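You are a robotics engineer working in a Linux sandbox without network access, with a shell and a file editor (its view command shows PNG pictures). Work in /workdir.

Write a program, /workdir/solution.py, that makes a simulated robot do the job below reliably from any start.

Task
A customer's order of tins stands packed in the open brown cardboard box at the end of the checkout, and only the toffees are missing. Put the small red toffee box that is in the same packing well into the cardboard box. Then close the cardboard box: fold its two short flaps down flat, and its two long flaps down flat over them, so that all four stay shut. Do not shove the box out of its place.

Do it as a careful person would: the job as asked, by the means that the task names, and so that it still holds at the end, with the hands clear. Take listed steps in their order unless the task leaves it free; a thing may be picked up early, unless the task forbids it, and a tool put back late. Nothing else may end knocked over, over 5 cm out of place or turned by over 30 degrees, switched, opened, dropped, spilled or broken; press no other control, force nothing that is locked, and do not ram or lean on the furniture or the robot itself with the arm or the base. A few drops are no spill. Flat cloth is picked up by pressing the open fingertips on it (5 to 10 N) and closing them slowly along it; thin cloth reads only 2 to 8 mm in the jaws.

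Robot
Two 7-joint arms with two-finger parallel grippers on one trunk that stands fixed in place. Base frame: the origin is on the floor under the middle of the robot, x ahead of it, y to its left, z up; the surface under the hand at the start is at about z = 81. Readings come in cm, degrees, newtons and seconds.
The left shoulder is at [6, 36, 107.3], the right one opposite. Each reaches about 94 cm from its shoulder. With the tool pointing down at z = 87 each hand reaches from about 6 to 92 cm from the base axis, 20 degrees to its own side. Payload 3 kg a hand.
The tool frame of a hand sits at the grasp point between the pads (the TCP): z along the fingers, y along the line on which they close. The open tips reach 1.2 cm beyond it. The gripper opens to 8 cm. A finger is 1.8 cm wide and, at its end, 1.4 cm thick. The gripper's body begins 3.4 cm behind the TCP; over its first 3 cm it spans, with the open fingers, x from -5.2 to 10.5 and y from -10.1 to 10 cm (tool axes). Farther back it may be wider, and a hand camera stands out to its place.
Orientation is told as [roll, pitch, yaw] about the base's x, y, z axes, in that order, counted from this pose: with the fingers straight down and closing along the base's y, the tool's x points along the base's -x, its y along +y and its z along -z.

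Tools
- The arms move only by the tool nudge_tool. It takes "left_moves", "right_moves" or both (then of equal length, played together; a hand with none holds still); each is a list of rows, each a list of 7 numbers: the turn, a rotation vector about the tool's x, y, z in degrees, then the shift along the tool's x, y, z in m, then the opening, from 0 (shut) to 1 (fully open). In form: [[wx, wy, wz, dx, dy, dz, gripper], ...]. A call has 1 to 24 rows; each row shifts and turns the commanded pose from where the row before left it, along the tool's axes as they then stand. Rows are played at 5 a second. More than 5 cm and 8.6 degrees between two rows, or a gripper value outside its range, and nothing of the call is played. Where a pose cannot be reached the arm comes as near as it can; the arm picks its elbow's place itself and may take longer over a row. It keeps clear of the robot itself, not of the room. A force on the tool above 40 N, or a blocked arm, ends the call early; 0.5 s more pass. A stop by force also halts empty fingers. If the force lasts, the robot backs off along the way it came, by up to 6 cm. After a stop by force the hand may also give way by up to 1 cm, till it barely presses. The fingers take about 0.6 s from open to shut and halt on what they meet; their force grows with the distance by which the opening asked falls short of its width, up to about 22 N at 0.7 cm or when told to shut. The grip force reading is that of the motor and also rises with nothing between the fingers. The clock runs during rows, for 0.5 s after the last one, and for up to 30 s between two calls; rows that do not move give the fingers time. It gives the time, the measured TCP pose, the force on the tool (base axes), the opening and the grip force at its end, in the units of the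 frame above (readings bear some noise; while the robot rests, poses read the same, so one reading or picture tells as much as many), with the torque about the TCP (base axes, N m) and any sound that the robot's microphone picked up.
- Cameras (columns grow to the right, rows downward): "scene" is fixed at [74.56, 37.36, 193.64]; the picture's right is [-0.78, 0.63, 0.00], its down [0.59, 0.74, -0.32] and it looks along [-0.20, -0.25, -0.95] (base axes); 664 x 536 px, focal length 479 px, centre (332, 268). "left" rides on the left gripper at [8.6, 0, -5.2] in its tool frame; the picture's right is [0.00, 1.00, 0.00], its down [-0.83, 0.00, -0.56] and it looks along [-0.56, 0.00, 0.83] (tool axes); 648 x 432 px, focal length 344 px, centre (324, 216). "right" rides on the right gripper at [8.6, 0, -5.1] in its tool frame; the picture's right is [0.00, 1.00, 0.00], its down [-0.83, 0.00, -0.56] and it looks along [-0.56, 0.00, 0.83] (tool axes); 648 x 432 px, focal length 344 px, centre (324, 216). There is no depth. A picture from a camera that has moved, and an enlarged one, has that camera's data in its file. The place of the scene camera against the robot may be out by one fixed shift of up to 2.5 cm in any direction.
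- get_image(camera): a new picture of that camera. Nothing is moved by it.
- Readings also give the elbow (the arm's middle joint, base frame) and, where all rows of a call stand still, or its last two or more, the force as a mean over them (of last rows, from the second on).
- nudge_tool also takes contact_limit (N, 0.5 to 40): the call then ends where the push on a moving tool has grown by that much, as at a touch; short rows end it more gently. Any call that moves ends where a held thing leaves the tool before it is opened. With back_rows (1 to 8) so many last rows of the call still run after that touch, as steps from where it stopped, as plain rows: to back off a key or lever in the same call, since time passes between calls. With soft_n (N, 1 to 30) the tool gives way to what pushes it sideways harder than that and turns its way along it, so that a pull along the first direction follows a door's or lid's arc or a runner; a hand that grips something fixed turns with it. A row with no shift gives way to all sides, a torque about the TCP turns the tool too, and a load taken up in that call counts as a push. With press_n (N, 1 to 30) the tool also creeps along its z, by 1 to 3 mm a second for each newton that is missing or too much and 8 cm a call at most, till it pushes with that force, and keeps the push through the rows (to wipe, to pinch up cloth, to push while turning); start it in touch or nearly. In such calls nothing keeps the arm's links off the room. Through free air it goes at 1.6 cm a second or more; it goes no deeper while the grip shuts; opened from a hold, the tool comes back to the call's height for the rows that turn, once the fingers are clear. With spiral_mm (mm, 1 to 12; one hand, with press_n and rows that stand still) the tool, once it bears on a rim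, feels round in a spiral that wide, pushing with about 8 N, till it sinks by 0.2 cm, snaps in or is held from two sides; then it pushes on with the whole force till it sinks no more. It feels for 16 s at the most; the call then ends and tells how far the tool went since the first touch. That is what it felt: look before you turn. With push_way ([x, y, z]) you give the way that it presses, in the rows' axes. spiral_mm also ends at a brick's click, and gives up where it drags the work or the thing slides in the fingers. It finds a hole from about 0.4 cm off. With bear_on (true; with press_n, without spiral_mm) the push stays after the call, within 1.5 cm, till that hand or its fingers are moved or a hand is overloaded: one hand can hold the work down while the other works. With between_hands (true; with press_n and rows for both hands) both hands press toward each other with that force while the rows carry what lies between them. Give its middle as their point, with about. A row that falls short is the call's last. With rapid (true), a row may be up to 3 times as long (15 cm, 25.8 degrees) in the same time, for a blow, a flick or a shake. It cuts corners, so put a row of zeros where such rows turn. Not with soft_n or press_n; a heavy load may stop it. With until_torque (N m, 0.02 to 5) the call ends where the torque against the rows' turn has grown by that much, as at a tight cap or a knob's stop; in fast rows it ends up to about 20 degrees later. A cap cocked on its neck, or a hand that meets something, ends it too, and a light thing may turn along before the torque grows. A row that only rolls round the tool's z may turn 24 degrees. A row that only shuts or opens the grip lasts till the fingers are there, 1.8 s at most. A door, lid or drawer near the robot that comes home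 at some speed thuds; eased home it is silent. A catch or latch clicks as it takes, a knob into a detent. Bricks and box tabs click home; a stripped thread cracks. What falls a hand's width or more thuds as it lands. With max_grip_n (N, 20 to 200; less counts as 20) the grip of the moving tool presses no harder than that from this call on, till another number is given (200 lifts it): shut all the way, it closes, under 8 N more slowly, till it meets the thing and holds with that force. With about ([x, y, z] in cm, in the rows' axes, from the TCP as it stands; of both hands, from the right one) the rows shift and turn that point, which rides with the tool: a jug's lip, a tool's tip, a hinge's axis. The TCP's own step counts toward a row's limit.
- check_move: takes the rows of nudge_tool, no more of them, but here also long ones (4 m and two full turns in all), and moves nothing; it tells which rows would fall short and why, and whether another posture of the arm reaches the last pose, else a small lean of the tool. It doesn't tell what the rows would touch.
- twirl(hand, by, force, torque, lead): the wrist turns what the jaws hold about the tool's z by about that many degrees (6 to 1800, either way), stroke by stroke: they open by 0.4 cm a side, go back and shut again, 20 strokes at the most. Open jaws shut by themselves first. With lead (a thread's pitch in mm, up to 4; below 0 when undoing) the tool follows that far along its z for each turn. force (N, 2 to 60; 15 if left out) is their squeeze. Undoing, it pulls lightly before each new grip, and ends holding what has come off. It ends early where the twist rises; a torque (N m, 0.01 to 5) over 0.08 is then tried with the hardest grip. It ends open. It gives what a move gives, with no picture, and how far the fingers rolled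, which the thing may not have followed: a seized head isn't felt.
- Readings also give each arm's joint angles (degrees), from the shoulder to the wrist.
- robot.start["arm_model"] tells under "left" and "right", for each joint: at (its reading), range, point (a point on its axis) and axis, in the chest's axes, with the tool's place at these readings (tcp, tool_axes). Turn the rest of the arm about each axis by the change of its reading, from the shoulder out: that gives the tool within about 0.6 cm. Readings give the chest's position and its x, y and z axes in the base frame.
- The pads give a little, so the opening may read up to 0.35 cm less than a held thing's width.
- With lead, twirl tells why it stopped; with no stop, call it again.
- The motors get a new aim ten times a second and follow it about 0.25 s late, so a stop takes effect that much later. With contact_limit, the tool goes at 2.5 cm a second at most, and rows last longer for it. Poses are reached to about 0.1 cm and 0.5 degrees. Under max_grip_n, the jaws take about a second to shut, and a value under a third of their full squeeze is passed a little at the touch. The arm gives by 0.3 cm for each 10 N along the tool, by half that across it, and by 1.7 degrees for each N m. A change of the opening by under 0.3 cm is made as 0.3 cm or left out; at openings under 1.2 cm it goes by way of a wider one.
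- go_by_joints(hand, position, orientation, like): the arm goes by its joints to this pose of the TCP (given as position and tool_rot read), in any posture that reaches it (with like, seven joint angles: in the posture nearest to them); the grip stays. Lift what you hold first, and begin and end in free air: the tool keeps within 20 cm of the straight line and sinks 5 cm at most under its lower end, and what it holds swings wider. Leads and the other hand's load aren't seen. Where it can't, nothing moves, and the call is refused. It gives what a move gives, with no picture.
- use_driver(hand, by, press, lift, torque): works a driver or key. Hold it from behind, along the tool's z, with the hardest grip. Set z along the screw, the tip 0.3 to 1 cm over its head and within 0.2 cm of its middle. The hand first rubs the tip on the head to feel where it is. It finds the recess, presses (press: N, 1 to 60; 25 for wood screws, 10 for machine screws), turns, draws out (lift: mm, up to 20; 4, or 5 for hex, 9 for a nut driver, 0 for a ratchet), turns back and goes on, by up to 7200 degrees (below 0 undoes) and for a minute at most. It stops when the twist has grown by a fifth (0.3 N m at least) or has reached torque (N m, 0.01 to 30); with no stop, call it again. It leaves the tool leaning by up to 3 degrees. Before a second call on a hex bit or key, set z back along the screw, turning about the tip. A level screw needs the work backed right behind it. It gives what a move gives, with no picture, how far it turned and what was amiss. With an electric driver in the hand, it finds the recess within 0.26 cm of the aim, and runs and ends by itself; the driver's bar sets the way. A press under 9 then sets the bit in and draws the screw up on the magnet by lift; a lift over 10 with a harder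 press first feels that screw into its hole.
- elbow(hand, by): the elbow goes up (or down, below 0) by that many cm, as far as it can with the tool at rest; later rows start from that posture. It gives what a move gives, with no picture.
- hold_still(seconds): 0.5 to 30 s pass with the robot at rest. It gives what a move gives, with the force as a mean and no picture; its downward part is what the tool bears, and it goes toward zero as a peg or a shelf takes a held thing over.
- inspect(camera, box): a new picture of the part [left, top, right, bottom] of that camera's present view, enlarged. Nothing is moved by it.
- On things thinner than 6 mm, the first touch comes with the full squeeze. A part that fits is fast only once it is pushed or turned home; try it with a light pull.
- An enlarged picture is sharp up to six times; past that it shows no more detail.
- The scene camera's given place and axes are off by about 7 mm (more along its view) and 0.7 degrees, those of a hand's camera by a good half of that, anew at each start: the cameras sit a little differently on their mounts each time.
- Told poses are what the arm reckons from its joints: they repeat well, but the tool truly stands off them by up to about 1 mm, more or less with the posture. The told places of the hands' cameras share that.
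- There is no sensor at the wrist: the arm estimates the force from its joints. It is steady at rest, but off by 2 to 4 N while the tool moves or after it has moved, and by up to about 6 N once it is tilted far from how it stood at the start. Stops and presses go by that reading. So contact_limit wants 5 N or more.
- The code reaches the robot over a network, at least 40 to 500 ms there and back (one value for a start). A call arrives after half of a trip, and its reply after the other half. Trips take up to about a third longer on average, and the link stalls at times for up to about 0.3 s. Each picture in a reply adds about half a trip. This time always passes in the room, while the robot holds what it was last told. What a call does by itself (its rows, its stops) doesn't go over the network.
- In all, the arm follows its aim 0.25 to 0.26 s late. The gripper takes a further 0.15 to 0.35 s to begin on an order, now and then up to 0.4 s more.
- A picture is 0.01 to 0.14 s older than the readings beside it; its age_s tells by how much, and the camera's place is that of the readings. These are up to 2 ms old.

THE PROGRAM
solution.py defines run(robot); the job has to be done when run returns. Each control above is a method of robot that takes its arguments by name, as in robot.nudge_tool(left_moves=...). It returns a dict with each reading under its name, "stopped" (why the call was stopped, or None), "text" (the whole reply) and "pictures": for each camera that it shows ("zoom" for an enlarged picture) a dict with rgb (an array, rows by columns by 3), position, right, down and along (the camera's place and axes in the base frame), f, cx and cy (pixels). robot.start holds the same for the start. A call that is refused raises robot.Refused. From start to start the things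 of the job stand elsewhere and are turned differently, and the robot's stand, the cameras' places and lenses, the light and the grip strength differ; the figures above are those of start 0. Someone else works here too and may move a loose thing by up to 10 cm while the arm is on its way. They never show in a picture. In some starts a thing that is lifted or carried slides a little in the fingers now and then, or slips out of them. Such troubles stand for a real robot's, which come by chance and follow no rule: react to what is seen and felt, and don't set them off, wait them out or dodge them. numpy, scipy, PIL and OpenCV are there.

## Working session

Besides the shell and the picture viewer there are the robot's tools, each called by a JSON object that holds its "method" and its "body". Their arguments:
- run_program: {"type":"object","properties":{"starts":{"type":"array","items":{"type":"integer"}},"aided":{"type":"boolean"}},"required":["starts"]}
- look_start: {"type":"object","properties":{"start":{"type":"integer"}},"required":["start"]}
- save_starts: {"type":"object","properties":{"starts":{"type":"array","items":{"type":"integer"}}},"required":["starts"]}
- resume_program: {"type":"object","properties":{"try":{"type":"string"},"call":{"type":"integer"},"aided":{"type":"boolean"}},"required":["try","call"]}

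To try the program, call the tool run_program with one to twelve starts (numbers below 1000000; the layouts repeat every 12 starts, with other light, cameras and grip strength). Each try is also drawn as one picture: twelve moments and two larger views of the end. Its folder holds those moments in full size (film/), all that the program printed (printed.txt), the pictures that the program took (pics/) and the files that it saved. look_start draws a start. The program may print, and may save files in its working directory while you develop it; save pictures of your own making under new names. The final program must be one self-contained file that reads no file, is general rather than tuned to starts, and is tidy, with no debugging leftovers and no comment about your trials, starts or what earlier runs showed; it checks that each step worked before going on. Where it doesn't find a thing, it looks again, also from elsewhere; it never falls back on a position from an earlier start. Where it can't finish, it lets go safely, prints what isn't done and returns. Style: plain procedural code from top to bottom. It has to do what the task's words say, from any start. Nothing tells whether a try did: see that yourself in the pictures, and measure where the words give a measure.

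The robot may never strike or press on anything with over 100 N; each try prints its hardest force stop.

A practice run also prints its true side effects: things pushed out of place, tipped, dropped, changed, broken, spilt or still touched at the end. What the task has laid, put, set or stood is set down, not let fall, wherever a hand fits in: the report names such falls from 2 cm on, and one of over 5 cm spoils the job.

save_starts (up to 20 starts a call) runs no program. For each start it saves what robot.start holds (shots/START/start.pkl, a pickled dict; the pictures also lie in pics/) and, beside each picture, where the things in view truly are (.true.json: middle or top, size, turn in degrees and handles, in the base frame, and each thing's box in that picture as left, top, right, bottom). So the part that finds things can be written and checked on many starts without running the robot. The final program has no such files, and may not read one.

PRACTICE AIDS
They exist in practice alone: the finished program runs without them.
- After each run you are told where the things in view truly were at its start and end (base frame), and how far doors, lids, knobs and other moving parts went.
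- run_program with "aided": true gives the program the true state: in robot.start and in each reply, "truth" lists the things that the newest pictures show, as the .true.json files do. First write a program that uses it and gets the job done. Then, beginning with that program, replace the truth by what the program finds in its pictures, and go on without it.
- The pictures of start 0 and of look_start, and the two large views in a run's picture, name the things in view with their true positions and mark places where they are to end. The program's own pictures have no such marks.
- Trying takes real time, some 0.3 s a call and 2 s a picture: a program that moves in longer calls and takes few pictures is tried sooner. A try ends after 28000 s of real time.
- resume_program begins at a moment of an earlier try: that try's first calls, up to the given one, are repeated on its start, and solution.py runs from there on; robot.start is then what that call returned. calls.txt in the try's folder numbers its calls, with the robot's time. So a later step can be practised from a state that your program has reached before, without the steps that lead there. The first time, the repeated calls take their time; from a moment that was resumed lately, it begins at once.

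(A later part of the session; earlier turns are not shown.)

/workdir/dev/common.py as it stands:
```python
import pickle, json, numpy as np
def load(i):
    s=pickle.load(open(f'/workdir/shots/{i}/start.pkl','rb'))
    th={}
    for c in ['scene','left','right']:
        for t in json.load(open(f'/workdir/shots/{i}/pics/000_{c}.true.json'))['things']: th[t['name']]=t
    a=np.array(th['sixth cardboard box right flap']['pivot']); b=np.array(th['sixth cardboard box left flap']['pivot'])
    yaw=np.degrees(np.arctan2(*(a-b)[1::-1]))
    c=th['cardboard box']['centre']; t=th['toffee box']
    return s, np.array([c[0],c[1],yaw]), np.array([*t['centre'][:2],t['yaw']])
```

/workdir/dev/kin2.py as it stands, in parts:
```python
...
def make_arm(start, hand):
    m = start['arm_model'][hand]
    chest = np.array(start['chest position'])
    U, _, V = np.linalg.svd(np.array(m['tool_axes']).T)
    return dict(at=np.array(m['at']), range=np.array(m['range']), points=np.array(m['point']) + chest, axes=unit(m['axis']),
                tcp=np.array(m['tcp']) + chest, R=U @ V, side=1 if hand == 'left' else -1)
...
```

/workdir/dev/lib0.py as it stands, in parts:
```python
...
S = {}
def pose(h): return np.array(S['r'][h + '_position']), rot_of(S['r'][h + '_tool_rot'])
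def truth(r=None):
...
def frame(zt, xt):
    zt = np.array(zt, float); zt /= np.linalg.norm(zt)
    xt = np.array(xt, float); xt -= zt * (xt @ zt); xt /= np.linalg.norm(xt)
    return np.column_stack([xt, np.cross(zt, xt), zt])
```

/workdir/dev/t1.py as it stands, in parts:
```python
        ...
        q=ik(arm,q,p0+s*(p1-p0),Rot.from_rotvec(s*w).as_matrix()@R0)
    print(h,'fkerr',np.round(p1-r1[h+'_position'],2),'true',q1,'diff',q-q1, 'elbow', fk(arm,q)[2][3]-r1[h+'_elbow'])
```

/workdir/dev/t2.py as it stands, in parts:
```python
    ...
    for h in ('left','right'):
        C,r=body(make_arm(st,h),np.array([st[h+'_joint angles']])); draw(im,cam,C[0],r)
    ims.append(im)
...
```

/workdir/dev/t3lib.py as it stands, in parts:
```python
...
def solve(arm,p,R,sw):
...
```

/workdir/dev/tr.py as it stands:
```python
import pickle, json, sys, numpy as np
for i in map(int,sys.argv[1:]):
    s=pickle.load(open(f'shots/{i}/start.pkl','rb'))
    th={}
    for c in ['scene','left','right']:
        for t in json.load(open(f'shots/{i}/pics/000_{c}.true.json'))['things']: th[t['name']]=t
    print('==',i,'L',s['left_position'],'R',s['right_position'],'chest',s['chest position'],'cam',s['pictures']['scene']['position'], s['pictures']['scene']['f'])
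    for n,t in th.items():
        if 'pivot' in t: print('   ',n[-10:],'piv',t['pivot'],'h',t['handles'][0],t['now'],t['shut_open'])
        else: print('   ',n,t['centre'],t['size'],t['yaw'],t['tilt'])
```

View /workdir/dev/a.png

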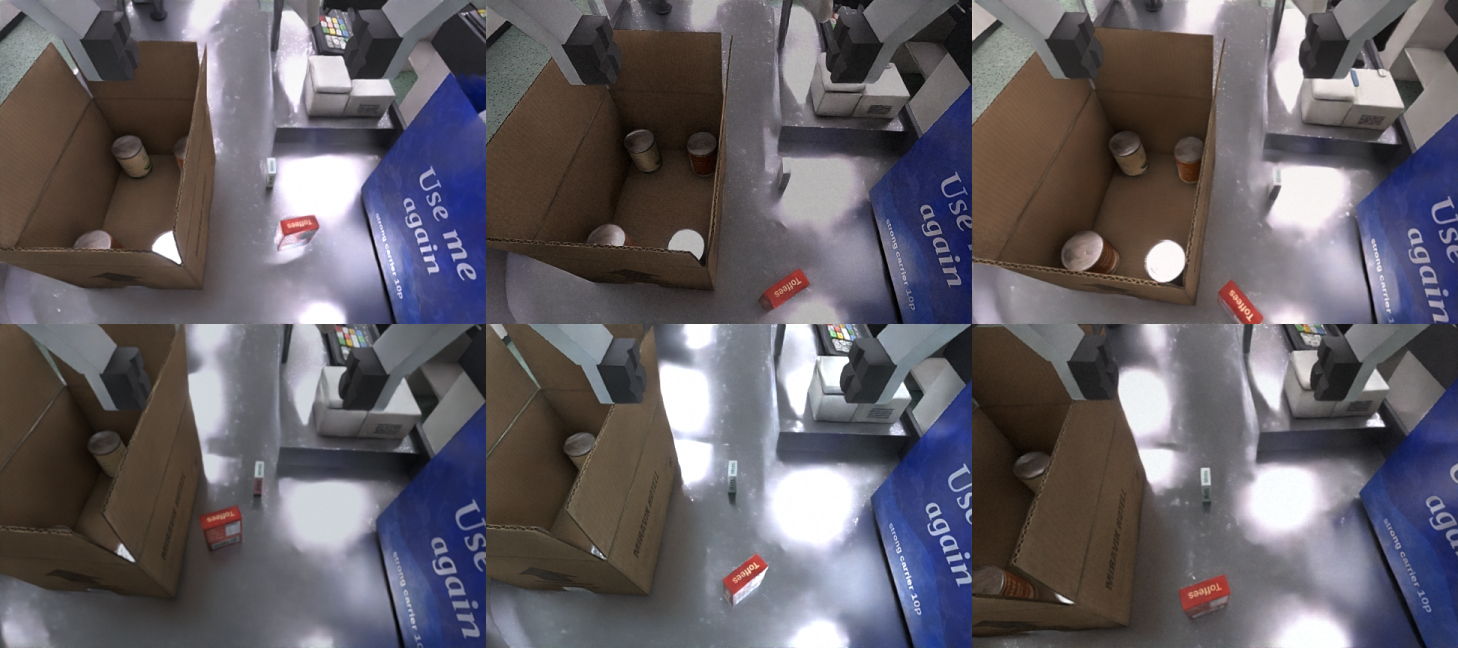

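```bash
cd /workdir; python3 dev/tr.py 0 12 24 5 17 29 9 21 | grep -v 'front\|back\|left flap' | cut -c1-150
```

```text
== 0 L [42.83, 48.56, 134.77] R [40.85, -4.23, 137.72] chest [0.0, 0.0, 107.31] cam [ 74.56  37.36 193.64] 479.2
    toffee box [62.0, 2.0, 87.0] [8.0, 3.2, 12.0] 153.0 0
    cardboard box [66.1, 27.3, 92.3] [37.8, 27.8, 22.7] 2.0 0
    right flap piv [84.8, 28.0, 103.7] h [86.0, 28.1, 116.8] 5.0 [-90.0, 60.0]
== 12 L [34.21, 39.09, 130.97] R [41.03, -1.08, 135.33] chest [0.01, 0.01, 107.31] cam [ 87.99  39.97 224.76] 727.9
    toffee box [62.0, 2.0, 87.0] [8.0, 3.2, 12.0] 153.0 0
    cardboard box [66.1, 27.3, 92.3] [37.8, 27.8, 22.7] 2.0 0
    right flap piv [84.8, 28.0, 103.7] h [86.0, 28.0, 116.8] 5.0 [-90.0, 60.0]
== 24 L [35.98, 32.57, 140.77] R [33.57, 0.94, 141.0] chest [0.01, 0.0, 107.3] cam [ 73.53  20.51 196.7 ] 591.5
    toffee box [62.0, 2.0, 87.0] [8.0, 3.2, 12.0] 153.0 0
    cardboard box [66.1, 27.3, 92.3] [37.8, 27.8, 22.7] 2.0 0
    right flap piv [84.8, 28.0, 103.7] h [86.0, 28.1, 116.8] 5.0 [-90.0, 60.0]
== 5 L [44.94, 18.29, 139.5] R [51.15, -16.76, 131.78] chest [0.01, 0.01, 107.28] cam [ 83.17  -2.08 192.42] 558.1
    toffee box [48.0, -13.0, 87.0] [8.0, 3.2, 12.0] -112.0 0
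    cardboard box [70.4, 6.6, 92.3] [37.8, 27.8, 22.7] -7.0 0
    right flap piv [89.0, 4.4, 103.7] h [90.1, 4.3, 116.8] 5.0 [-90.0, 60.0]
== 17 L [42.32, 23.74, 140.0] R [46.38, -14.38, 131.26] chest [-0.0, -0.0, 107.3] cam [ 66.11  -5.53 195.06] 598.0
    toffee box [48.0, -13.0, 87.0] [8.0, 3.2, 12.0] -112.0 0
    cardboard box [70.4, 6.6, 92.3] [37.8, 27.8, 22.7] -7.0 0
    right flap piv [89.0, 4.4, 103.7] h [90.1, 4.3, 116.8] 5.0 [-90.0, 60.0]
== 29 L [46.74, 22.56, 139.06] R [53.27, -13.51, 132.76] chest [-0.01, -0.02, 107.3] cam [ 33.34  13.29 188.94] 538.8
    toffee box [48.0, -13.0, 87.0] [8.0, 3.2, 12.0] -112.0 0
    cardboard box [70.4, 6.6, 92.3] [37.8, 27.8, 22.7] -7.0 0
    right flap piv [89.0, 4.4, 103.7] h [90.1, 4.3, 116.8] 5.0 [-90.0, 60.0]
== 9 L [38.51, 14.39, 141.02] R [51.21, -25.63, 132.56] chest [0.01, -0.0, 107.28] cam [ 91.55  -9.18 193.71] 524.2
    toffee box [65.7, -21.2, 87.0] [8.0, 3.2, 12.0] 109.0 0
    cardboard box [72.7, 1.0, 92.3] [37.8, 27.8, 22.7] -4.0 0
    right flap piv [91.4, -0.3, 103.7] h [92.5, -0.4, 116.8] 5.0 [-90.0, 60.0]
    folded carrier [51.5, -58.0, 108.9] [38.0, 0.6, 53.9] -4.0 0
== 21 L [57.98, 23.83, 132.93] R [44.69, -18.89, 136.07] chest [0.02, 0.0, 107.31] cam [ 81.95 -12.53 192.38] 736.3
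    toffee box [65.7, -21.2, 87.0] [8.0, 3.2, 12.0] 109.0 0
    cardboard box [72.7, 1.0, 92.3] [37.8, 27.8, 22.7] -4.0 0
    right flap piv [91.4, -0.2, 103.7] h [92.5, -0.3, 116.8] 5.0 [-90.0, 60.0]
```

```bash
cd /workdir; mkdir -p dev/parts; cat > dev/parts/a_head.py <<'E'
"""Put the toffee box into the open carton, then fold the carton's four flaps shut.

Lengths are in cm and angles in degrees, in the robot's base frame. The carton is held as
[x, y, yaw, four flap angles]; a flap's angle is 0 upright, above 0 outward and -90 when shut.
"""
import itertools

import cv2
import numpy as np
from scipy import ndimage, optimize
from scipy.spatial.transform import Rotation

UP = np.array([0.0, 0.0, 1.0])
DOWN = np.diag([-1.0, 1.0, -1.0])      # tool axes with the fingers straight down
HANDS = ('left', 'right')

COUNTER = 81.0                         # height of the counter
FLOOR = COUNTER + 0.6                  # height of the carton's floor
NEAR, FAR, RIGHT, LEFT = range(4)
FLAP_NAMES = ('near short', 'far short', 'right long', 'left long')
# Each side of the carton: heading of its outward normal, distance from the middle, hinge height, half width.
SIDES = ((180, 18.7, 22.7, 13.4), (0, 18.7, 22.7, 13.4), (-90, 13.7, 23.2, 18.7), (90, 13.7, 23.2, 18.7))
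FLAP = 13.8                            # from a flap's hinge to its free edge
CARD = 0.2                             # half the thickness of the card
SHUT, ASIDE = -90.0, 54.0              # flap angles: closed, and bent out of the arm's way
TIN = np.array([3.7, 3.7, 5.5])        # half sizes of a tin
TOFFEES = np.array([8.0, 3.2, 12.0])   # sizes of the toffee box

TIP = 1.25                             # the fingertips reach this far beyond the TCP
BITE = 1.8                             # the TCP goes this far below the top of the toffee box
PARKED = np.array([-10.0, -33.0, 0.0, 86.0, 0.0, 127.0, -10.0])

# Balls [x, y, z, radius] in tool axes that cover the gripper, its camera and the last link.
GRIPPER = np.array([[0, y, z, 2.7] for y in np.linspace(-7.6, 7.6, 7) for z in (-6.3, -9.8)]
                   + [[0, y, -5.1, 1.5] for y in (-8.7, 8.7)] + [[0, y, -12.5, 2.7] for y in (-7, 7)]
                   + [[-3.7, 0, z, 1.9] for z in (-5.5, -7.3)] + [[9.2, 0, -6, 2.2], [6, 0, -7.4, 1.5]]
                   + [[0, 0, z, 4.7] for z in (-13.5, -18.5, -24.2)])
# Balls on the forearm: back from the wrist, sideways along the wrist's axis, radius.
FOREARM = ((0, -0.5, 5.2), (0, 4, 5.2), (0, 8, 5.2), (6, 7.7, 4.7), (12, 6, 4.7), (17, 4, 5),
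           (7, 2.5, 4.5), (14, 1, 5), (22, 0, 5.8), (29, 0, 5.8))


class Unfinished(Exception):
    """A step that could not be done."""


# ---------------------------------------------------------------- geometry

def unit(v):
    v = np.asarray(v, float)
    return v / np.linalg.norm(v, axis=-1, keepdims=True)


def dot(a, b):
    return (a * b).sum(-1, keepdims=True)


def turn(axis, angle):
    """Rotation matrices about the given axes by the given angles."""
    vectors = unit(axis) * np.asarray(angle, float)[..., None]
    return Rotation.from_rotvec(vectors.reshape(-1, 3), degrees=True).as_matrix().reshape(vectors.shape + (3,))


def grid(*values):
    """Every combination of the values, as one array for each argument."""
    return np.array(list(itertools.product(*values)), float).T


def hinge(carton, k):
    """The middle of a flap's hinge, the outward direction and the direction of the hinge."""
    heading, distance, height, _ = SIDES[k]
    angle = np.radians(carton[2] + heading)
    out = np.array([np.cos(angle), np.sin(angle), 0.0])
    return np.array([carton[0], carton[1], COUNTER + height]) + distance * out, out, np.array([-out[1], out[0], 0.0])


def flap_axes(out, angle):
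    """The direction from a flap's hinge to its edge, and the normal of its outer face."""
    angle = np.radians(angle)
    return np.sin(angle) * out + np.cos(angle) * UP, np.cos(angle) * out - np.sin(angle) * UP


def with_flap(carton, k, angle):
    carton = carton.copy()
    carton[3 + k] = angle
    return carton


def carton_blocks(carton):
    """The walls and flaps as blocks (middle, axes, half sizes)."""
    blocks = []
    for k, (_, _, height, half) in enumerate(SIDES):
        pivot, out, along = hinge(carton, k)
        span, normal = flap_axes(out, carton[3 + k])
        blocks.append((pivot - UP * height / 2, np.column_stack([out, along, UP]), np.array([CARD, half + CARD, height / 2])))
        blocks.append((pivot + span * FLAP / 2, np.column_stack([normal, along, span]), np.array([CARD, half, FLAP / 2])))
    return blocks


def clearance(centres, radii, blocks):
    """The least distance from each set of balls to the counter and the blocks."""
    least = centres[..., 2] - COUNTER + 3.0
    for middle, axes, half in blocks:
        beyond = np.abs((centres - middle) @ axes) - half
        least = np.minimum(least, np.linalg.norm(np.maximum(beyond, 0), axis=-1) + np.minimum(beyond.max(-1), 0))
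    return (least - radii).min(-1)


E
cat > dev/parts/b_arm.py <<'E'
# ---------------------------------------------------------------- the arms, reckoned

def arm_model(start, hand):
    model, chest = start['arm_model'][hand], np.array(start['chest position'])
    u, _, v = np.linalg.svd(np.array(model['tool_axes']).T)
    return {'at': np.array(model['at']), 'range': np.array(model['range']), 'axes': unit(model['axis']),
            'points': np.array(model['point']) + chest, 'tcp': np.array(model['tcp']) + chest, 'tool': u @ v,
            'side': 1 if hand == 'left' else -1}


def forward(arm, joints):
    """For each row of joint angles: the TCP, the tool's axes, and each joint's point and axis."""
    rotation, shift = np.tile(np.eye(3), (len(joints), 1, 1)), np.zeros((len(joints), 3))
    points, axes = [], []
    for i in range(7):
        points.append(rotation @ arm['points'][i] + shift)
        axes.append(rotation @ arm['axes'][i])
        rotation = rotation @ turn(arm['axes'][i], joints[:, i] - arm['at'][i])
        shift = points[-1] - rotation @ arm['points'][i]
    return rotation @ arm['tcp'] + shift, rotation @ arm['tool'], np.stack(points, 1), np.stack(axes, 1)


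def follow(arm, joints, position, rotation, rounds):
    """Bring the joints to the poses by the least change, as the arm does. Also tells which got there."""
    for done in range(rounds + 1):
        tcp, tool, points, axes = forward(arm, joints)
        error = np.hstack([(position - tcp) / 100, Rotation.from_matrix(rotation @ tool.transpose(0, 2, 1)).as_rotvec()])
        if done == rounds or np.abs(error).max() < 2e-4:
            break
        slopes = np.concatenate([np.cross(axes, (tcp[:, None] - points) / 100), axes], 2)
        step = np.degrees(slopes @ np.linalg.solve(slopes.transpose(0, 2, 1) @ slopes + 1e-4 * np.eye(6), error[..., None]))[..., 0]
        joints = joints + step / np.maximum(1, np.abs(step).max(1, keepdims=True) / 20)
    inside = ((joints > arm['range'][:, 0] + 4) & (joints < arm['range'][:, 1] - 4)).all(1)
    return joints, (np.abs(error).max(1) < 2e-3) & inside & (joints[:, 3] > 34)


def posture(arm, position, rotation, swivel):
    """Elbow-up joint angles for the poses, the elbow swung sideways by about the swivel."""
    way = position - arm['points'][0]
    joints = np.tile([0.0, 25, 0, 75, 0, 70, 0], (len(position), 1))
    joints[:, 0] = -arm['side'] * np.degrees(np.arctan2(way[:, 1], way[:, 0])) - swivel
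    joints[:, 2] = swivel
    _, tool, _, axes = forward(arm, joints)
    roll = dot(Rotation.from_matrix(rotation @ tool.transpose(0, 2, 1)).as_rotvec(degrees=True), axes[:, 6])[:, 0]
    lowest = arm['range'][6].mean() - 180
    joints[:, 6] = (roll - lowest) % 360 + lowest
    return follow(arm, joints, position, rotation, 20)


def arm_balls(arm, joints, extra):
    """Middles and radii of balls that cover the arm, with the extra ones given in tool axes."""
    tcp, tool, points, axes = forward(arm, joints)
    ahead, inward = -arm['side'] * axes[:, 4], -arm['side'] * axes[:, 5]
    links = [(points[:, 4] - back * ahead + aside * inward, radius) for back, aside, radius in FOREARM]
    links += [(points[:, 3] + aside * axes[:, 3], 5.8) for aside in (-5.5, 0, 5.5)]
    on_tool = np.vstack([GRIPPER, *extra])
    centres = np.concatenate([tcp[:, None] + on_tool[:, :3] @ tool.transpose(0, 2, 1),
                              np.stack([centre for centre, _ in links], 1)], 1)
    return centres, np.r_[on_tool[:, 3], [radius for _, radius in links]]


def finger_balls(width):
    return np.array([[0, side * (width / 2 + aside), z, 1.1] for side in (-1, 1) for aside, z in ((0.6, 0.2), (1.5, -2.2))])


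def lean_to_reach(arm, position, rotation):
    """Lean the tool away from the shoulder just as far as the arm needs to reach each position."""
    shoulder = arm['points'][0]
    axis = np.cross(position - shoulder, UP)
    low, high = np.zeros(position.shape[:-1]), np.full(position.shape[:-1], 64.0)

    def too_far(lean):
        z = (turn(axis, lean) @ rotation)[..., 2]
        way = position - 20.7 * z - shoulder
        return np.linalg.norm(way - 8.8 * unit(way - dot(way, z) * z), axis=-1) > 70.9

    needed = too_far(low)
    for _ in range(7):
        middle = (low + high) / 2
        far = too_far(middle)
        low, high = np.where(far, middle, low), np.where(far, high, middle)
    lean = np.where(needed, high, 0.0)
    return turn(axis, lean) @ rotation, lean


def raised(arm, position, heights):
    """The points at these heights over each position, drawn toward the shoulder where they are out of reach."""
    way = position[:, None, :2] - arm['points'][0, :2]
    rise = np.broadcast_to(heights, (len(position), np.shape(heights)[-1]))[..., None] - arm['points'][0, 2]
    reach = np.maximum(np.linalg.norm(position - arm['points'][0], axis=1), 88.0)[:, None, None]
    way = way * np.minimum(1, np.sqrt(reach ** 2 - rise ** 2) / np.linalg.norm(way, axis=-1, keepdims=True))
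    return arm['points'][0] + np.concatenate([way, rise], -1)


def rehearse(arm, positions, rotations, swivel, blocks, extras):
    """Reckon many paths of the tool (path, step, ...) with the blocks and extra balls of each step.

    Gives the joint angles at each path's start and its least clearance, -inf where the arm cannot follow it.
    """
    first, good = posture(arm, positions[:, 0], rotations[:, 0], swivel)
    joints, room = first.copy(), np.where(good, np.inf, -np.inf)
    for step in range(positions.shape[1]):
        live = np.flatnonzero(room > -3)
        if len(live):
            joints[live], good = follow(arm, joints[live], positions[live, step], rotations[live, step], 5)
            gap = clearance(*arm_balls(arm, joints[live], extras[step]), blocks[step])
            room[live] = np.where(good, np.minimum(room[live], gap), -np.inf)
    return first, room


# ---------------------------------------------------------------- the arms, moved

def tool_pose(job, hand):
    reading = job['reading']
    rotation = Rotation.from_euler('xyz', reading[hand + '_tool_rot'], degrees=True).as_matrix() @ DOWN
    return np.array(reading[hand + '_position']), rotation


def joints_now(job, hand):
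    return np.array(job['reading'][hand + '_joint angles'])


def obstacles(job, carton=None):
    return carton_blocks(job['carton'] if carton is None else carton) + job['tins'] + job['bags']


def move(job, hand, positions, rotations, **limits):
    """Take the tool through the poses. Gives why it was stopped, or None."""
    position, rotation = tool_pose(job, hand)
    rows = []
    for goal, goal_rotation in zip(positions, rotations):
        spin = Rotation.from_matrix(rotation.T @ goal_rotation).as_rotvec(degrees=True)
        count = int(np.ceil(max(np.linalg.norm(goal - position) / 2.5, np.linalg.norm(spin) / 5, 0.1)))
        for _ in range(count):
            shift = rotation.T @ (goal - position) / count / 100
            rows.append([*(spin / count).tolist(), *shift.tolist(), job['opening'][hand]])
            rotation = rotation @ Rotation.from_rotvec(spin / count, degrees=True).as_matrix()
        position = goal
    for first in range(0, len(rows), 24):
        job['reading'] = job['robot'].nudge_tool(**{hand + '_moves': rows[first:first + 24]}, **limits)
        if job['reading']['stopped']:
            return job['reading']['stopped']
    return None


def set_grip(job, hand, width, **limits):
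    """Drive the fingers to this width and give the width they have then."""
    job['opening'][hand] = float(width) / 8
    job['reading'] = job['robot'].nudge_tool(**{hand + '_moves': [[0, 0, 0, 0, 0, 0, job['opening'][hand]]] * 4}, **limits)
    return job['reading'][hand + '_width']


def travel(job, hand, joints, held=()):
    """Go through free air to these joint angles, by way of the parked posture if that leaves more room."""
    arm, now = job['arms'][hand], joints_now(job, hand)
    extra = [finger_balls(job['reading'][hand + '_width']), *held]

    def room(a, b):
        return clearance(*arm_balls(arm, np.linspace(a, b, 25), extra), obstacles(job)).min()

    detour = room(now, joints) < min(3.0, room(now, PARKED) - 0.5, room(PARKED, joints) - 0.5)
    for goal in [PARKED, joints] if detour else [joints]:
        if np.abs(goal - joints_now(job, hand)).max() < 2:
            continue
        tcp, tool, _, _ = forward(arm, goal[None])
        angles = Rotation.from_matrix(tool[0] @ DOWN).as_euler('xyz', degrees=True)
        job['reading'] = job['robot'].go_by_joints(hand=hand, position=tcp[0].tolist(), orientation=angles.tolist(), like=goal.tolist())
        if job['reading']['stopped']:
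            return job['reading']['stopped']
    return None


def bring(job, hand, joints):
    """Park the other arm and bring this one to the joint angles."""
    other = HANDS[1 - HANDS.index(hand)]
    stopped = travel(job, other, PARKED) or travel(job, hand, joints)
    if stopped:
        raise Unfinished('the way of an arm was blocked: ' + stopped)


E
cat > dev/parts/d_plan.py <<'E'
# ---------------------------------------------------------------- plans

def best_of(score, **arrays):
    best = int(np.argmax(score))
    return {'score': score[best], **{name: values[best] for name, values in arrays.items()}}


def way_down(arm, position, rotation):
    """Paths from over the flaps straight down to the poses, leaning only where the height calls for it."""
    heights = position[:, 2:] + np.linspace(1, 0, 13) * (COUNTER + 52 - position[:, 2:])
    positions = raised(arm, position, heights)
    rotations, lean = lean_to_reach(arm, positions, rotation[:, None])
    return positions, rotations, lean[:, -1] == 0


def held_balls(size, tilt):
    """Balls in tool axes that cover the toffee box, held with the tool tilted about the line of the pads."""
    radius = size[1] / 2
    x, z = grid(np.linspace(-1, 1, 3) * (size[0] / 2 - radius), np.linspace(BITE - radius, BITE - size[2] + radius, 4))
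    centres = np.column_stack([x, 0 * x, z]) @ turn([0, 1, 0], tilt) @ DOWN
    return np.column_stack([centres, np.full(len(x), radius + 0.3)])


def plan_pick(job, hand, toffees, tilt):
    arm = job['arms'][hand]
    flip, swivel = grid((0, 180), (-60, -30, 0, 30, 60))
    rotation = turn(UP, toffees['yaw'] + flip) @ turn([0, 1, 0], tilt) @ DOWN
    position = np.tile(toffees['top'] - BITE * UP, (len(flip), 1))
    positions, rotations, upright = way_down(arm, position, rotation)
    steps = positions.shape[1]
    extra = [finger_balls(8), held_balls(toffees['size'], tilt)]
    joints, room = rehearse(arm, positions, rotations, swivel, [obstacles(job)] * steps, [extra] * steps)
    room = np.where(upright, room, -np.inf)
    score = np.minimum(room, 4) - 0.004 * np.abs(swivel) - 0.002 * np.abs(joints[:, 6] + 20)
    return best_of(score, room=room, joints=joints, positions=positions, rotations=rotations)


def plan_set_down(job, hand, size, tilt, spots):
    """The roomiest way to stand the held box on one of the spots."""
    arm = job['arms'][hand]
    spot, yaw, swivel = grid(range(len(spots)), range(0, 360, 30), (-40, 0, 40))
    rotation = turn(UP, job['carton'][2] + yaw) @ turn([0, 1, 0], tilt) @ DOWN
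    position = spots[spot.astype(int)] + (size[2] - BITE) * UP
    positions, rotations, upright = way_down(arm, position, rotation)
    positions, rotations, swivel, spot = positions[upright], rotations[upright], swivel[upright], spot[upright]
    if not len(spot):
        return {'score': -np.inf, 'room': -np.inf}
    steps = positions.shape[1]
    extra = [finger_balls(5.5), held_balls(size, tilt)]
    joints, room = rehearse(arm, positions, rotations, swivel, [obstacles(job)] * steps, [extra] * steps)
    score = np.minimum(room, 3) + 0.1 * np.minimum(room, 6) - 0.002 * np.abs(swivel) - 0.001 * np.abs(joints[:, 6] + 20)
    return best_of(score, room=room, joints=joints, positions=positions, rotations=rotations)


def floor_spots(carton):
    x, y = grid((-6, -3, 0, 3), (-3, 0, 3))
    return np.array([carton[0], carton[1], FLOOR]) + np.column_stack([x, y, 0 * x]) @ turn(UP, carton[2]).T


def flap_touch(carton, k, angle, sense, offset, rotations):
    """TCP positions at which the shut fingers touch the flap, to turn it outward (sense 1) or inward (-1).

    Fingers that point at the flap touch its face with their tips, others touch its edge with their side.
    """
    pivot, out, along = hinge(carton, k)
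    span, normal = flap_axes(out, angle)
    x, y, z = rotations[..., 0], rotations[..., 1], rotations[..., 2]
    push = unit(sense * np.cross(z, along))
    side = 1.0 * np.abs(dot(push, x)) + 1.4 * np.abs(dot(push, y))
    overlap = 2.3
    on_edge = dot(z, sense * normal) < 0
    contact = pivot + offset[:, None] * along + np.where(on_edge, FLAP, FLAP - overlap) * span - sense * CARD * normal
    return contact - side * push - np.where(on_edge, TIP - overlap, TIP) * z


def plan_swing(job, hand, carton, k, goal):
    """The roomiest way for this hand to push a flap round to the goal angle."""
    arm, begin = job['arms'][hand], carton[3 + k]
    sense = np.sign(goal - begin)
    pivot, out, along = hinge(carton, k)
    offset, roll, swivel = grid(np.linspace(-0.6, 0.6, 7) * SIDES[k][3], (0, 90, 180, 270), (-35, 0, 35))
    upright = turn(UP, carton[2] + roll) @ DOWN
    angles = np.linspace(begin, goal, int(abs(goal - begin) / 9) + 2)
    positions, rotations = [], []
    for angle in angles:
        rotation = upright
        for _ in range(3):
            position = flap_touch(carton, k, angle, sense, offset, rotation)
            rotation, lean = lean_to_reach(arm, position, upright)
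        positions.append(flap_touch(carton, k, angle, sense, offset, rotation))
        rotations.append(rotation)
    # The fingers come down a little behind the flap; leaning fingers come down on its edge.
    push = unit(sense * np.cross(rotations[0][..., 2], along))
    behind = positions[0] - np.where(np.abs(push[:, 2:]) > 0.6, 0.6, 2.2) * push
    way_in = raised(arm, behind, behind[:, 2:] + np.linspace(1, 0, 5) * (COUNTER + 49 - behind[:, 2:]))
    way_out = raised(arm, positions[-1], positions[-1][:, 2:] + np.linspace(0.2, 1, 5) * (COUNTER + 49 - positions[-1][:, 2:]))
    positions = np.concatenate([way_in, np.stack(positions, 1), way_out], 1)
    rotations = np.concatenate([lean_to_reach(arm, way_in, upright[:, None])[0], np.stack(rotations, 1),
                                lean_to_reach(arm, way_out, upright[:, None])[0]], 1)
    blocks = [obstacles(job, with_flap(carton, k, angle)) for angle in [begin] * 5 + list(angles) + [goal] * 5]
    joints, room = rehearse(arm, positions, rotations, swivel, blocks, [[]] * len(blocks))
    lean = np.degrees(np.arccos(np.clip(-rotations[:, 5, 2, 2], -1, 1)))
    score = (np.minimum(room, 2.5) - 0.02 * lean - 0.04 * np.abs(offset) - 0.002 * np.abs(swivel)
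             - 0.002 * np.abs(joints[:, 6] + 20))
    return {'hand': hand, **best_of(score, room=room, joints=joints, positions=positions, rotations=rotations, lean=lean, offset=offset, roll=roll, swivel=swivel)}


E
cat > dev/t6.py <<'E'
import sys,time
sys.path.insert(0,'dev')
from common import load
for f in ('a_head','b_arm','d_plan'): exec(open(f'dev/parts/{f}.py').read())
np.set_printoptions(precision=1, suppress=True, linewidth=160)
def mkjob(i):
    s,b,t=load(i)
    job=dict(arms={h:arm_model(s,h) for h in HANDS},carton=np.r_[b,7,5,6,4],bags=[],reading=s)
    R=turn(UP,b[2]); job['tins']=[(np.array([b[0],b[1],87.1])+R@[13*x,8*y,0],R,TIN) for x in (-1,1) for y in (-1,1)]
    return job,dict(top=np.array([t[0],t[1],93.]),yaw=t[2],size=TOFFEES)
if __name__=='__main__':
  for i in range(12):
    job,tof=mkjob(i); c=job['carton']
    if i==0: print([forward(job['arms'][h],PARKED[None])[0] for h in HANDS])
    def sw(c,k,goal,tag):
        ps=[plan_swing(job,h,c,k,goal) for h in HANDS]
        print('  ',tag,' | '.join(f"{p['hand']} sc {p['score']:.1f} room {p['room']:.1f} lean {p['lean']:.0f} off {p['offset']:.0f} roll {p['roll']:.0f} sw {p['swivel']:.0f}" for p in ps))
    print(i,c[:3]); t0=time.time()
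    sw(c,NEAR,ASIDE,'open near'); c=with_flap(c,NEAR,ASIDE); job['carton']=c
    for h in HANDS:
        print('  ',h,[(t,round(float(plan_pick(job,h,tof,t)['room']),1),round(float(plan_set_down(job,h,TOFFEES,t,floor_spots(c))['room']),1)) for t in (-18,0,18)])
    sw(c,NEAR,SHUT,'near'); c=with_flap(c,NEAR,SHUT)
    sw(c,FAR,SHUT,'far'); sw(with_flap(with_flap(c,LEFT,ASIDE),RIGHT,ASIDE),FAR,SHUT,'far/open'); c=with_flap(c,FAR,SHUT)
    sw(c,RIGHT,SHUT,'right'); c=with_flap(c,RIGHT,SHUT); sw(c,LEFT,SHUT,'left'); print('   time',time.time()-t0,flush=True)
E
python3 dev/t6.py
```

```text
[array([[ 29.8,  40.2, 147.3]]), array([[ 29.8, -40.2, 147.3]])]
0 [66.1 27.3  2.1]
   open near left sc 2.4 room 2.7 lean 0 off 0 roll 0 sw 0 | right sc 2.4 room 2.5 lean 0 off 3 roll 90 sw 0
   left [(-18, 1.4, 3.3), (0, 0.5, 3.2), (18, 1.4, 3.2)]
   right [(-18, 1.4, -1.6), (0, 0.5, -inf), (18, 1.4, -2.0)]
   near left sc 2.2 room 2.3 lean 0 off 0 roll 270 sw 0 | right sc 2.1 room 2.2 lean 0 off 0 roll 0 sw 0
   far left sc 1.7 room 2.2 lean 21 off 0 roll 0 sw 0 | right sc -inf room -inf lean 64 off -8 roll 0 sw -35
   far/open left sc 1.7 room 2.4 lean 20 off 5 roll 0 sw 0 | right sc -inf room -inf lean 64 off -8 roll 0 sw -35
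   right left sc 2.4 room 2.6 lean 0 off 0 roll 270 sw 0 | right sc 2.2 room 2.5 lean 2 off -4 roll 0 sw 0
   left left sc 2.5 room 2.6 lean 0 off 0 roll 0 sw 0 | right sc -inf room -inf lean 64 off -11 roll 0 sw -35
   time 5.235405683517456
1 [67.4  9.1 -5.1]
   open near left sc 2.4 room 2.7 lean 0 off 0 roll 0 sw 0 | right sc 2.5 room 2.6 lean 0 off 0 roll 90 sw 0
   left [(-18, -0.8, 3.3), (0, -0.3, 3.2), (18, -0.8, 3.2)]
   right [(-18, 0.0, 1.4), (0, -0.3, 2.4), (18, 0.0, 1.6)]
   near left sc 2.2 room 2.3 lean 0 off 0 roll 270 sw 0 | right sc 2.3 room 2.3 lean 0 off 0 roll 90 sw 0
   far left sc 0.9 room 2.1 lean 39 off 3 roll 90 sw 0 | right sc -2.7 room -1.4 lean 48 off -8 roll 90 sw 0
   far/open left sc 0.9 room 2.1 lean 39 off 3 roll 90 sw 0 | right sc -0.5 room 0.9 lean 48 off -8 roll 90 sw 0
   right left sc 2.3 room 2.5 lean 3 off 0 roll 0 sw 0 | right sc 2.4 room 2.5 lean 0 off 0 roll 90 sw 0
   left left sc 2.5 room 2.6 lean 0 off 0 roll 0 sw 0 | right sc 0.9 room 2.0 lean 20 off 11 roll 180 sw 0
   time 6.533787250518799
2 [65.7 14.3 -5.2]
   open near left sc 2.4 room 2.7 lean 0 off 0 roll 0 sw 0 | right sc 2.5 room 2.6 lean 0 off 0 roll 90 sw 0
   left [(-18, 2.7, 3.3), (0, 2.7, 3.2), (18, 2.7, 3.2)]
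   right [(-18, 2.7, 0.1), (0, 2.7, 1.0), (18, 2.7, 0.5)]
   near left sc 2.2 room 2.3 lean 0 off 0 roll 270 sw 0 | right sc 2.3 room 2.3 lean 0 off 0 roll 90 sw 0
   far left sc 1.2 room 1.9 lean 30 off 0 roll 270 sw 0 | right sc -3.1 room -1.6 lean 51 off -8 roll 90 sw 0
   far/open left sc 1.3 room 2.1 lean 26 off 5 roll 0 sw 0 | right sc -0.8 room 0.6 lean 51 off -8 roll 90 sw 0
   right left sc 2.4 room 2.6 lean 0 off 0 roll 270 sw 0 | right sc 2.4 room 2.5 lean 0 off 0 roll 90 sw 0
   left left sc 2.5 room 2.6 lean 0 off 0 roll 0 sw 0 | right sc 0.4 room 1.6 lean 29 off 11 roll 180 sw 0
   time 6.368812799453735
3 [67.6 16.7  4.9]
   open near left sc 2.4 room 2.6 lean 0 off 0 roll 270 sw 0 | right sc 2.4 room 2.6 lean 0 off 0 roll 90 sw 0
   left [(-18, 0.4, 3.3), (0, 2.7, 3.2), (18, 2.7, 3.2)]
   right [(-18, 2.7, 0.8), (0, 2.7, 1.5), (18, 2.7, 0.1)]
   near left sc 2.3 room 2.3 lean 0 off 0 roll 270 sw 0 | right sc 2.3 room 2.3 lean 0 off 0 roll 90 sw 0
   far left sc 1.1 room 2.0 lean 32 off 0 roll 90 sw 0 | right sc -inf room -inf lean 64 off -8 roll 0 sw -35
   far/open left sc 1.2 room 2.0 lean 27 off 5 roll 270 sw 0 | right sc -inf room -inf lean 64 off -8 roll 0 sw -35
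   right left sc 2.4 room 2.6 lean 0 off 0 roll 270 sw 0 | right sc 2.4 room 2.6 lean 0 off 0 roll 0 sw 0
   left left sc 2.4 room 2.6 lean 0 off 0 roll 0 sw 0 | right sc 0.1 room 1.4 lean 29 off 11 roll 180 sw 0
   time 5.659436941146851
4 [70.9 18.1 -4.1]
   open near left sc 2.4 room 2.7 lean 0 off 0 roll 0 sw 0 | right sc 2.5 room 2.6 lean 0 off 0 roll 90 sw 0
   left [(-18, 2.7, 3.3), (0, 2.7, 3.0), (18, 2.7, 2.9)]
   right [(-18, 2.7, 0.1), (0, 2.7, 0.2), (18, 2.7, -1.2)]
   near left sc 2.2 room 2.3 lean 0 off 0 roll 270 sw 0 | right sc 2.3 room 2.3 lean 0 off 0 roll 90 sw 0
   far left sc 1.0 room 2.2 lean 44 off 0 roll 90 sw 0 | right sc -inf room -inf lean 64 off -8 roll 0 sw -35
   far/open left sc 1.0 room 2.2 lean 44 off 0 roll 90 sw 0 | right sc -inf room -inf lean 64 off -8 roll 0 sw -35
   right left sc 2.4 room 2.6 lean 0 off 0 roll 270 sw 0 | right sc 2.3 room 2.5 lean 0 off -4 roll 90 sw 0
   left left sc 2.5 room 2.6 lean 0 off 0 roll 0 sw 0 | right sc -1.0 room 0.6 lean 52 off 11 roll 0 sw 0
   time 4.7870190143585205
5 [70.4  6.6 -6.7]
   open near left sc 2.4 room 2.7 lean 0 off 0 roll 0 sw 0 | right sc 2.5 room 2.6 lean 0 off 0 roll 90 sw 0
   left [(-18, 2.7, 3.0), (0, -0.2, 3.2), (18, -2.0, 3.2)]
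   right [(-18, 2.6, 1.1), (0, 1.3, 2.5), (18, -2.0, 1.8)]
   near left sc 2.2 room 2.3 lean 0 off 0 roll 270 sw 0 | right sc 2.3 room 2.3 lean 0 off 0 roll 90 sw 0
   far left sc 0.4 room 1.9 lean 52 off 5 roll 90 sw 0 | right sc -3.1 room -1.6 lean 55 off -8 roll 90 sw 0
   far/open left sc 0.5 room 2.1 lean 50 off 8 roll 90 sw 0 | right sc -0.9 room 0.6 lean 55 off -8 roll 90 sw 0
   right left sc 2.1 room 2.5 lean 4 off -4 roll 0 sw 0 | right sc 2.4 room 2.5 lean 0 off 0 roll 90 sw 0
   left left sc 2.5 room 2.6 lean 0 off 0 roll 0 sw 0 | right sc 0.7 room 1.8 lean 23 off 11 roll 180 sw 0
   time 6.371091365814209
6 [64.   1.6 -1.4]
   open near left sc 2.4 room 2.6 lean 0 off 0 roll 270 sw 0 | right sc 2.4 room 2.6 lean 0 off 0 roll 90 sw 0
   left [(-18, -1.1, 3.3), (0, -inf, 3.1), (18, -2.7, 3.2)]
   right [(-18, 2.7, 2.8), (0, 2.7, 3.2), (18, 2.7, 3.2)]
   near left sc 2.3 room 2.3 lean 0 off 0 roll 270 sw 0 | right sc 2.3 room 2.3 lean 0 off 0 roll 90 sw 0
   far left sc 0.8 room 1.9 lean 32 off 5 roll 90 sw 0 | right sc 0.5 room 1.7 lean 33 off -5 roll 270 sw -35
   far/open left sc 0.9 room 2.0 lean 29 off 8 roll 90 sw 0 | right sc 0.7 room 1.9 lean 30 off -8 roll 270 sw -35
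   right left sc 2.2 room 2.6 lean 0 off -7 roll 270 sw 0 | right sc 2.4 room 2.6 lean 0 off 0 roll 0 sw 0
   left left sc 2.4 room 2.6 lean 0 off 0 roll 0 sw 0 | right sc 2.0 room 2.6 lean 0 off 11 roll 90 sw 0
   time 6.258487939834595
7 [64.3 -4.4 -4. ]
   open near left sc 2.4 room 2.6 lean 0 off 0 roll 270 sw 0 | right sc 2.4 room 2.6 lean 0 off 0 roll 90 sw 0
   left [(-18, -1.6, 3.0), (0, 2.1, 3.2), (18, -1.7, 3.2)]
   right [(-18, 2.7, 3.3), (0, 2.7, 3.1), (18, 2.7, 3.2)]
   near left sc 2.3 room 2.3 lean 0 off 0 roll 270 sw 0 | right sc 2.3 room 2.3 lean 0 off 0 roll 90 sw 0
   far left sc 0.2 room 1.6 lean 43 off 5 roll 90 sw 0 | right sc 1.0 room 2.0 lean 26 off -5 roll 270 sw -35
   far/open left sc 0.4 room 1.8 lean 39 off 8 roll 90 sw 0 | right sc 1.0 room 2.1 lean 24 off -8 roll 270 sw 0
   right left sc 2.0 room 2.6 lean 0 off -11 roll 270 sw 0 | right sc 2.4 room 2.6 lean 0 off 0 roll 0 sw 0
   left left sc 2.4 room 2.6 lean 0 off 0 roll 0 sw 0 | right sc 2.3 room 2.5 lean 2 off 4 roll 90 sw 0
   time 6.507984638214111
8 [ 63.7 -10.2  -6.7]
   open near left sc 2.4 room 2.6 lean 0 off 0 roll 270 sw 0 | right sc 2.4 room 2.6 lean 0 off 0 roll 90 sw 0
   left [(-18, 1.5, 2.6), (0, -1.3, 3.2), (18, -0.7, 2.4)]
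   right [(-18, 2.5, 3.3), (0, 1.0, 3.2), (18, -0.3, 3.1)]
   near left sc 2.3 room 2.3 lean 0 off 0 roll 270 sw 0 | right sc 2.3 room 2.3 lean 0 off 0 roll 90 sw 0
   far left sc -1.4 room 0.2 lean 50 off 8 roll 90 sw 0 | right sc 1.3 room 2.1 lean 19 off -5 roll 270 sw 0
   far/open left sc -0.2 room 1.4 lean 50 off 8 roll 90 sw 0 | right sc 1.5 room 2.1 lean 19 off -5 roll 90 sw 0
   right left sc 1.6 room 2.3 lean 8 off -11 roll 0 sw 0 | right sc 2.4 room 2.6 lean 0 off 0 roll 0 sw 0
   left left sc 2.4 room 2.6 lean 0 off 0 roll 0 sw 0 | right sc 2.4 room 2.6 lean 0 off 0 roll 90 sw 0
   time 6.55540919303894
9 [72.7  1.  -4. ]
   open near left sc 2.4 room 2.6 lean 0 off 0 roll 270 sw 0 | right sc 2.4 room 2.6 lean 0 off 0 roll 90 sw 0
   left [(-18, -3.2, 3.3), (0, -inf, 3.2), (18, -3.2, 3.1)]
   right [(-18, 2.7, 2.3), (0, 0.5, 3.0), (18, -1.2, 2.3)]
   near left sc 2.2 room 2.3 lean 0 off 0 roll 270 sw 0 | right sc 2.3 room 2.3 lean 0 off 0 roll 90 sw 0
   far left sc -inf room -inf lean 64 off -8 roll 0 sw -35 | right sc -4.8 room -3.2 lean 60 off -8 roll 0 sw 0
   far/open left sc -inf room -inf lean 64 off -8 roll 0 sw -35 | right sc -1.2 room 0.5 lean 60 off -8 roll 0 sw 0
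   right left sc 1.8 room 2.4 lean 4 off -11 roll 0 sw 0 | right sc 2.4 room 2.6 lean 0 off 0 roll 0 sw 0
   left left sc 2.4 room 2.6 lean 0 off 0 roll 0 sw 0 | right sc 1.3 room 2.2 lean 14 off 11 roll 0 sw 0
   time 5.695803165435791
10 [68.6 16.6 -2.8]
   open near left sc 2.4 room 2.7 lean 0 off 0 roll 0 sw 0 | right sc 2.5 room 2.6 lean 0 off 0 roll 90 sw 0
   left [(-18, 2.7, 3.3), (0, 2.7, 3.2), (18, 2.7, 3.2)]
   right [(-18, 2.7, 0.1), (0, 2.7, 1.3), (18, 2.7, -0.4)]
   near left sc 2.2 room 2.3 lean 0 off 0 roll 270 sw 0 | right sc 2.3 room 2.3 lean 0 off 0 roll 90 sw 0
   far left sc 0.9 room 1.9 lean 36 off 0 roll 90 sw 0 | right sc -inf room -inf lean 64 off -8 roll 0 sw -35
   far/open left sc 1.0 room 1.9 lean 32 off 5 roll 0 sw 0 | right sc -inf room -inf lean 64 off -8 roll 0 sw -35
   right left sc 2.4 room 2.6 lean 0 off 0 roll 270 sw 0 | right sc 2.4 room 2.5 lean 0 off 0 roll 90 sw 0
   left left sc 2.5 room 2.6 lean 0 off 0 roll 0 sw 0 | right sc -0.3 room 1.1 lean 39 off 11 roll 180 sw 0
   time 6.613877296447754
11 [67.5 23.   3.8]
   open near left sc 2.4 room 2.7 lean 0 off 0 roll 0 sw 0 | right sc 2.5 room 2.6 lean 0 off 0 roll 90 sw 0
   left [(-18, 2.7, 3.3), (0, 2.3, 3.2), (18, 2.7, 3.2)]
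   right [(-18, 2.7, 0.1), (0, 2.7, 0.5), (18, 2.7, -0.5)]
   near left sc 2.2 room 2.3 lean 0 off 0 roll 270 sw 0 | right sc 2.3 room 2.3 lean 0 off 0 roll 90 sw 0
   far left sc 1.3 room 1.9 lean 28 off 0 roll 270 sw 0 | right sc -inf room -inf lean 64 off -8 roll 0 sw -35
   far/open left sc 1.3 room 2.1 lean 24 off 5 roll 0 sw 0 | right sc -inf room -inf lean 64 off -8 roll 0 sw -35
   right left sc 2.4 room 2.6 lean 0 off 0 roll 270 sw 0 | right sc 2.3 room 2.6 lean 0 off -4 roll 0 sw 0
   left left sc 2.5 room 2.6 lean 0 off 0 roll 0 sw 0 | right sc -0.9 room 0.6 lean 48 off 11 roll 0 sw 0
   time 4.649869680404663
```

```bash
cd /workdir; python3 - <<'E'
import re
p='dev/parts/a_head.py'; s=open(p).read()
s=s.replace('''    """The least distance from each set of balls to the counter and the blocks."""
    least = centres[..., 2] - COUNTER + 3.0
''','''    """The least distance from each set of balls to the blocks."""
    least = np.inf
''')
open(p,'w').write(s)
p='dev/parts/b_arm.py'; s=open(p).read()
s=s.replace('> 70.9','> 71.1')
open(p,'w').write(s)
p='dev/parts/d_plan.py'; s=open(p).read()
s=s.replace('''def way_down(arm, position, rotation):
    """Paths from over the flaps straight down to the poses, leaning only where the height calls for it."""
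    heights = position[:, 2:] + np.linspace(1, 0, 13) * (COUNTER + 52 - position[:, 2:])
    positions = raised(arm, position, heights)
''','''def way_down(arm, position, rotation, slant):
    """Paths from over the flaps down to the poses, leaning only where the height calls for it."""
    rises = np.linspace(1, 0, 15) * (COUNTER + 52 - position[:, 2:])
    positions = raised(arm, position, position[:, 2:] + rises) + np.minimum(rises, 26)[..., None] * slant
''')
a=s.index('def plan_pick'); b=s.index('def plan_set_down')
s=s[:a]+'''def away_from(carton, point):
    """The level direction from the nearest part of the carton to the point."""
    axes = turn(UP, carton[2])
    local = (point - [carton[0], carton[1], point[2]]) @ axes
    half = np.array([SIDES[FAR][1], SIDES[LEFT][1], 0])
    return unit(axes @ (local - np.clip(local, -half, half) + 1e-6 * local))


def plan_pick(job, hand, toffees, tilt):
    """The roomiest way down to the toffee box. Next to a wall, the tool also cants away from it."""
    arm = job['arms'][hand]
    flip, cant, swivel = grid((0, 180), (0, -8, 8, -15, 15), (-60, -30, 0, 30, 60))
    rotation = turn(UP, toffees['yaw'] + flip) @ turn([1, 0, 0], cant) @ turn([0, 1, 0], tilt) @ DOWN
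    position = np.tile(toffees['top'] - BITE * UP, (len(flip), 1))
    positions, rotations, upright = way_down(arm, position, rotation, 0.14 * away_from(job['carton'], toffees['top']))
    steps = positions.shape[1]
    extra = [finger_balls(8), held_balls(toffees['size'], tilt)]
    joints, room = rehearse(arm, positions, rotations, swivel, [obstacles(job)] * steps, [extra] * steps)
    room = np.where(upright, room, -np.inf)
    score = np.minimum(room, 3) + 0.05 * np.minimum(room, 6) - 0.04 * np.abs(cant) - 0.004 * np.abs(swivel) - 0.002 * np.abs(joints[:, 6] + 20)
    return best_of(score, room=room, joints=joints, positions=positions, rotations=rotations, cant=cant, swivel=swivel)


'''+s[b:]
s=s.replace("way_down(arm, position, rotation)\n    positions, rotations, swivel, spot","way_down(arm, position, rotation, 0)\n    positions, rotations, swivel, spot")
s=s.replace("np.linspace(-0.6, 0.6, 7)","np.linspace(-0.8, 0.8, 9)")
open(p,'w').write(s)
E
cat > dev/t7.py <<'E'
exec(open('dev/t6.py').read().split("if __name__")[0])
for i in (0,1,5,8,9):
    job,tof=mkjob(i); c=job['carton']
    def sw(c,k,goal,tag):
        ps=[plan_swing(job,h,c,k,goal) for h in HANDS]
        print('  ',tag,' | '.join(f"{p['hand']} sc {p['score']:.1f} room {p['room']:.1f} lean {p['lean']:.0f} off {p['offset']:.0f} roll {p['roll']:.0f} sw {p['swivel']:.0f}" for p in ps))
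    c=with_flap(c,NEAR,ASIDE); job['carton']=c
    for h in HANDS:
        print(i,h,[(t,round(float(p['room']),1),float(p['cant']),float(p['swivel'])) for t in (-18,0,18) for p in [plan_pick(job,h,tof,t)]])
    c=with_flap(c,NEAR,SHUT)
    sw(c,FAR,SHUT,'far'); sw(with_flap(with_flap(c,LEFT,ASIDE),RIGHT,ASIDE),FAR,SHUT,'far/open')
E
python3 dev/t7.py
```

```text
0 left [(-18, 2.8, 0.0, -60.0), (0, 3.5, 15.0, -30.0), (18, 2.8, 0.0, -60.0)]
0 right [(-18, 2.8, 0.0, 0.0), (0, 3.5, 15.0, 0.0), (18, 2.8, 0.0, 0.0)]
   far left sc 1.7 room 2.2 lean 21 off 0 roll 0 sw 0 | right sc -inf room -inf lean 64 off -11 roll 0 sw -35
   far/open left sc 1.7 room 2.4 lean 19 off 5 roll 0 sw 0 | right sc -inf room -inf lean 64 off -11 roll 0 sw -35
1 left [(-18, 2.5, 15.0, -60.0), (0, 2.5, 15.0, -30.0), (18, 2.5, -15.0, -60.0)]
1 right [(-18, 3.0, -15.0, 0.0), (0, 2.8, 15.0, 0.0), (18, 3.0, 15.0, 0.0)]
   far left sc 1.0 room 2.1 lean 38 off 3 roll 90 sw 0 | right sc -1.8 room -0.4 lean 42 off -11 roll 90 sw 0
   far/open left sc 1.0 room 2.1 lean 38 off 3 roll 90 sw 0 | right sc -0.4 room 1.0 lean 47 off -8 roll 90 sw 0
5 left [(-18, 4.0, 0.0, -60.0), (0, 1.6, 8.0, -60.0), (18, -0.3, -8.0, 0.0)]
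5 right [(-18, 4.0, 0.0, -60.0), (0, 2.9, 8.0, -60.0), (18, -0.3, -8.0, 60.0)]
   far left sc 0.4 room 1.9 lean 51 off 5 roll 90 sw 0 | right sc -2.1 room -0.7 lean 48 off -11 roll 90 sw 0
   far/open left sc 0.5 room 2.1 lean 49 off 8 roll 90 sw 0 | right sc 0.1 room 1.8 lean 48 off -11 roll 270 sw -35
8 left [(-18, 1.5, 0.0, -60.0), (0, -1.3, 0.0, 0.0), (18, 1.0, 0.0, -30.0)]
8 right [(-18, 4.0, 0.0, -60.0), (0, 3.2, 15.0, -60.0), (18, 2.5, -15.0, -60.0)]
   far left sc -1.3 room 0.2 lean 49 off 8 roll 90 sw 0 | right sc 1.3 room 2.1 lean 18 off -5 roll 270 sw 0
   far/open left sc 0.5 room 2.1 lean 45 off 11 roll 90 sw 0 | right sc 1.5 room 2.1 lean 18 off -5 roll 90 sw 0
9 left [(-18, -3.1, 8.0, 0.0), (0, -inf, 0.0, -60.0), (18, -3.3, -8.0, 30.0)]
9 right [(-18, 4.5, 0.0, 60.0), (0, 3.5, -15.0, 60.0), (18, 1.0, 15.0, 0.0)]
   far left sc -inf room -inf lean 64 off -11 roll 0 sw -35 | right sc -2.4 room -0.8 lean 54 off -11 roll 90 sw 0
   far/open left sc -inf room -inf lean 64 off -11 roll 0 sw -35 | right sc 0.1 room 1.9 lean 54 off -11 roll 270 sw 0
```

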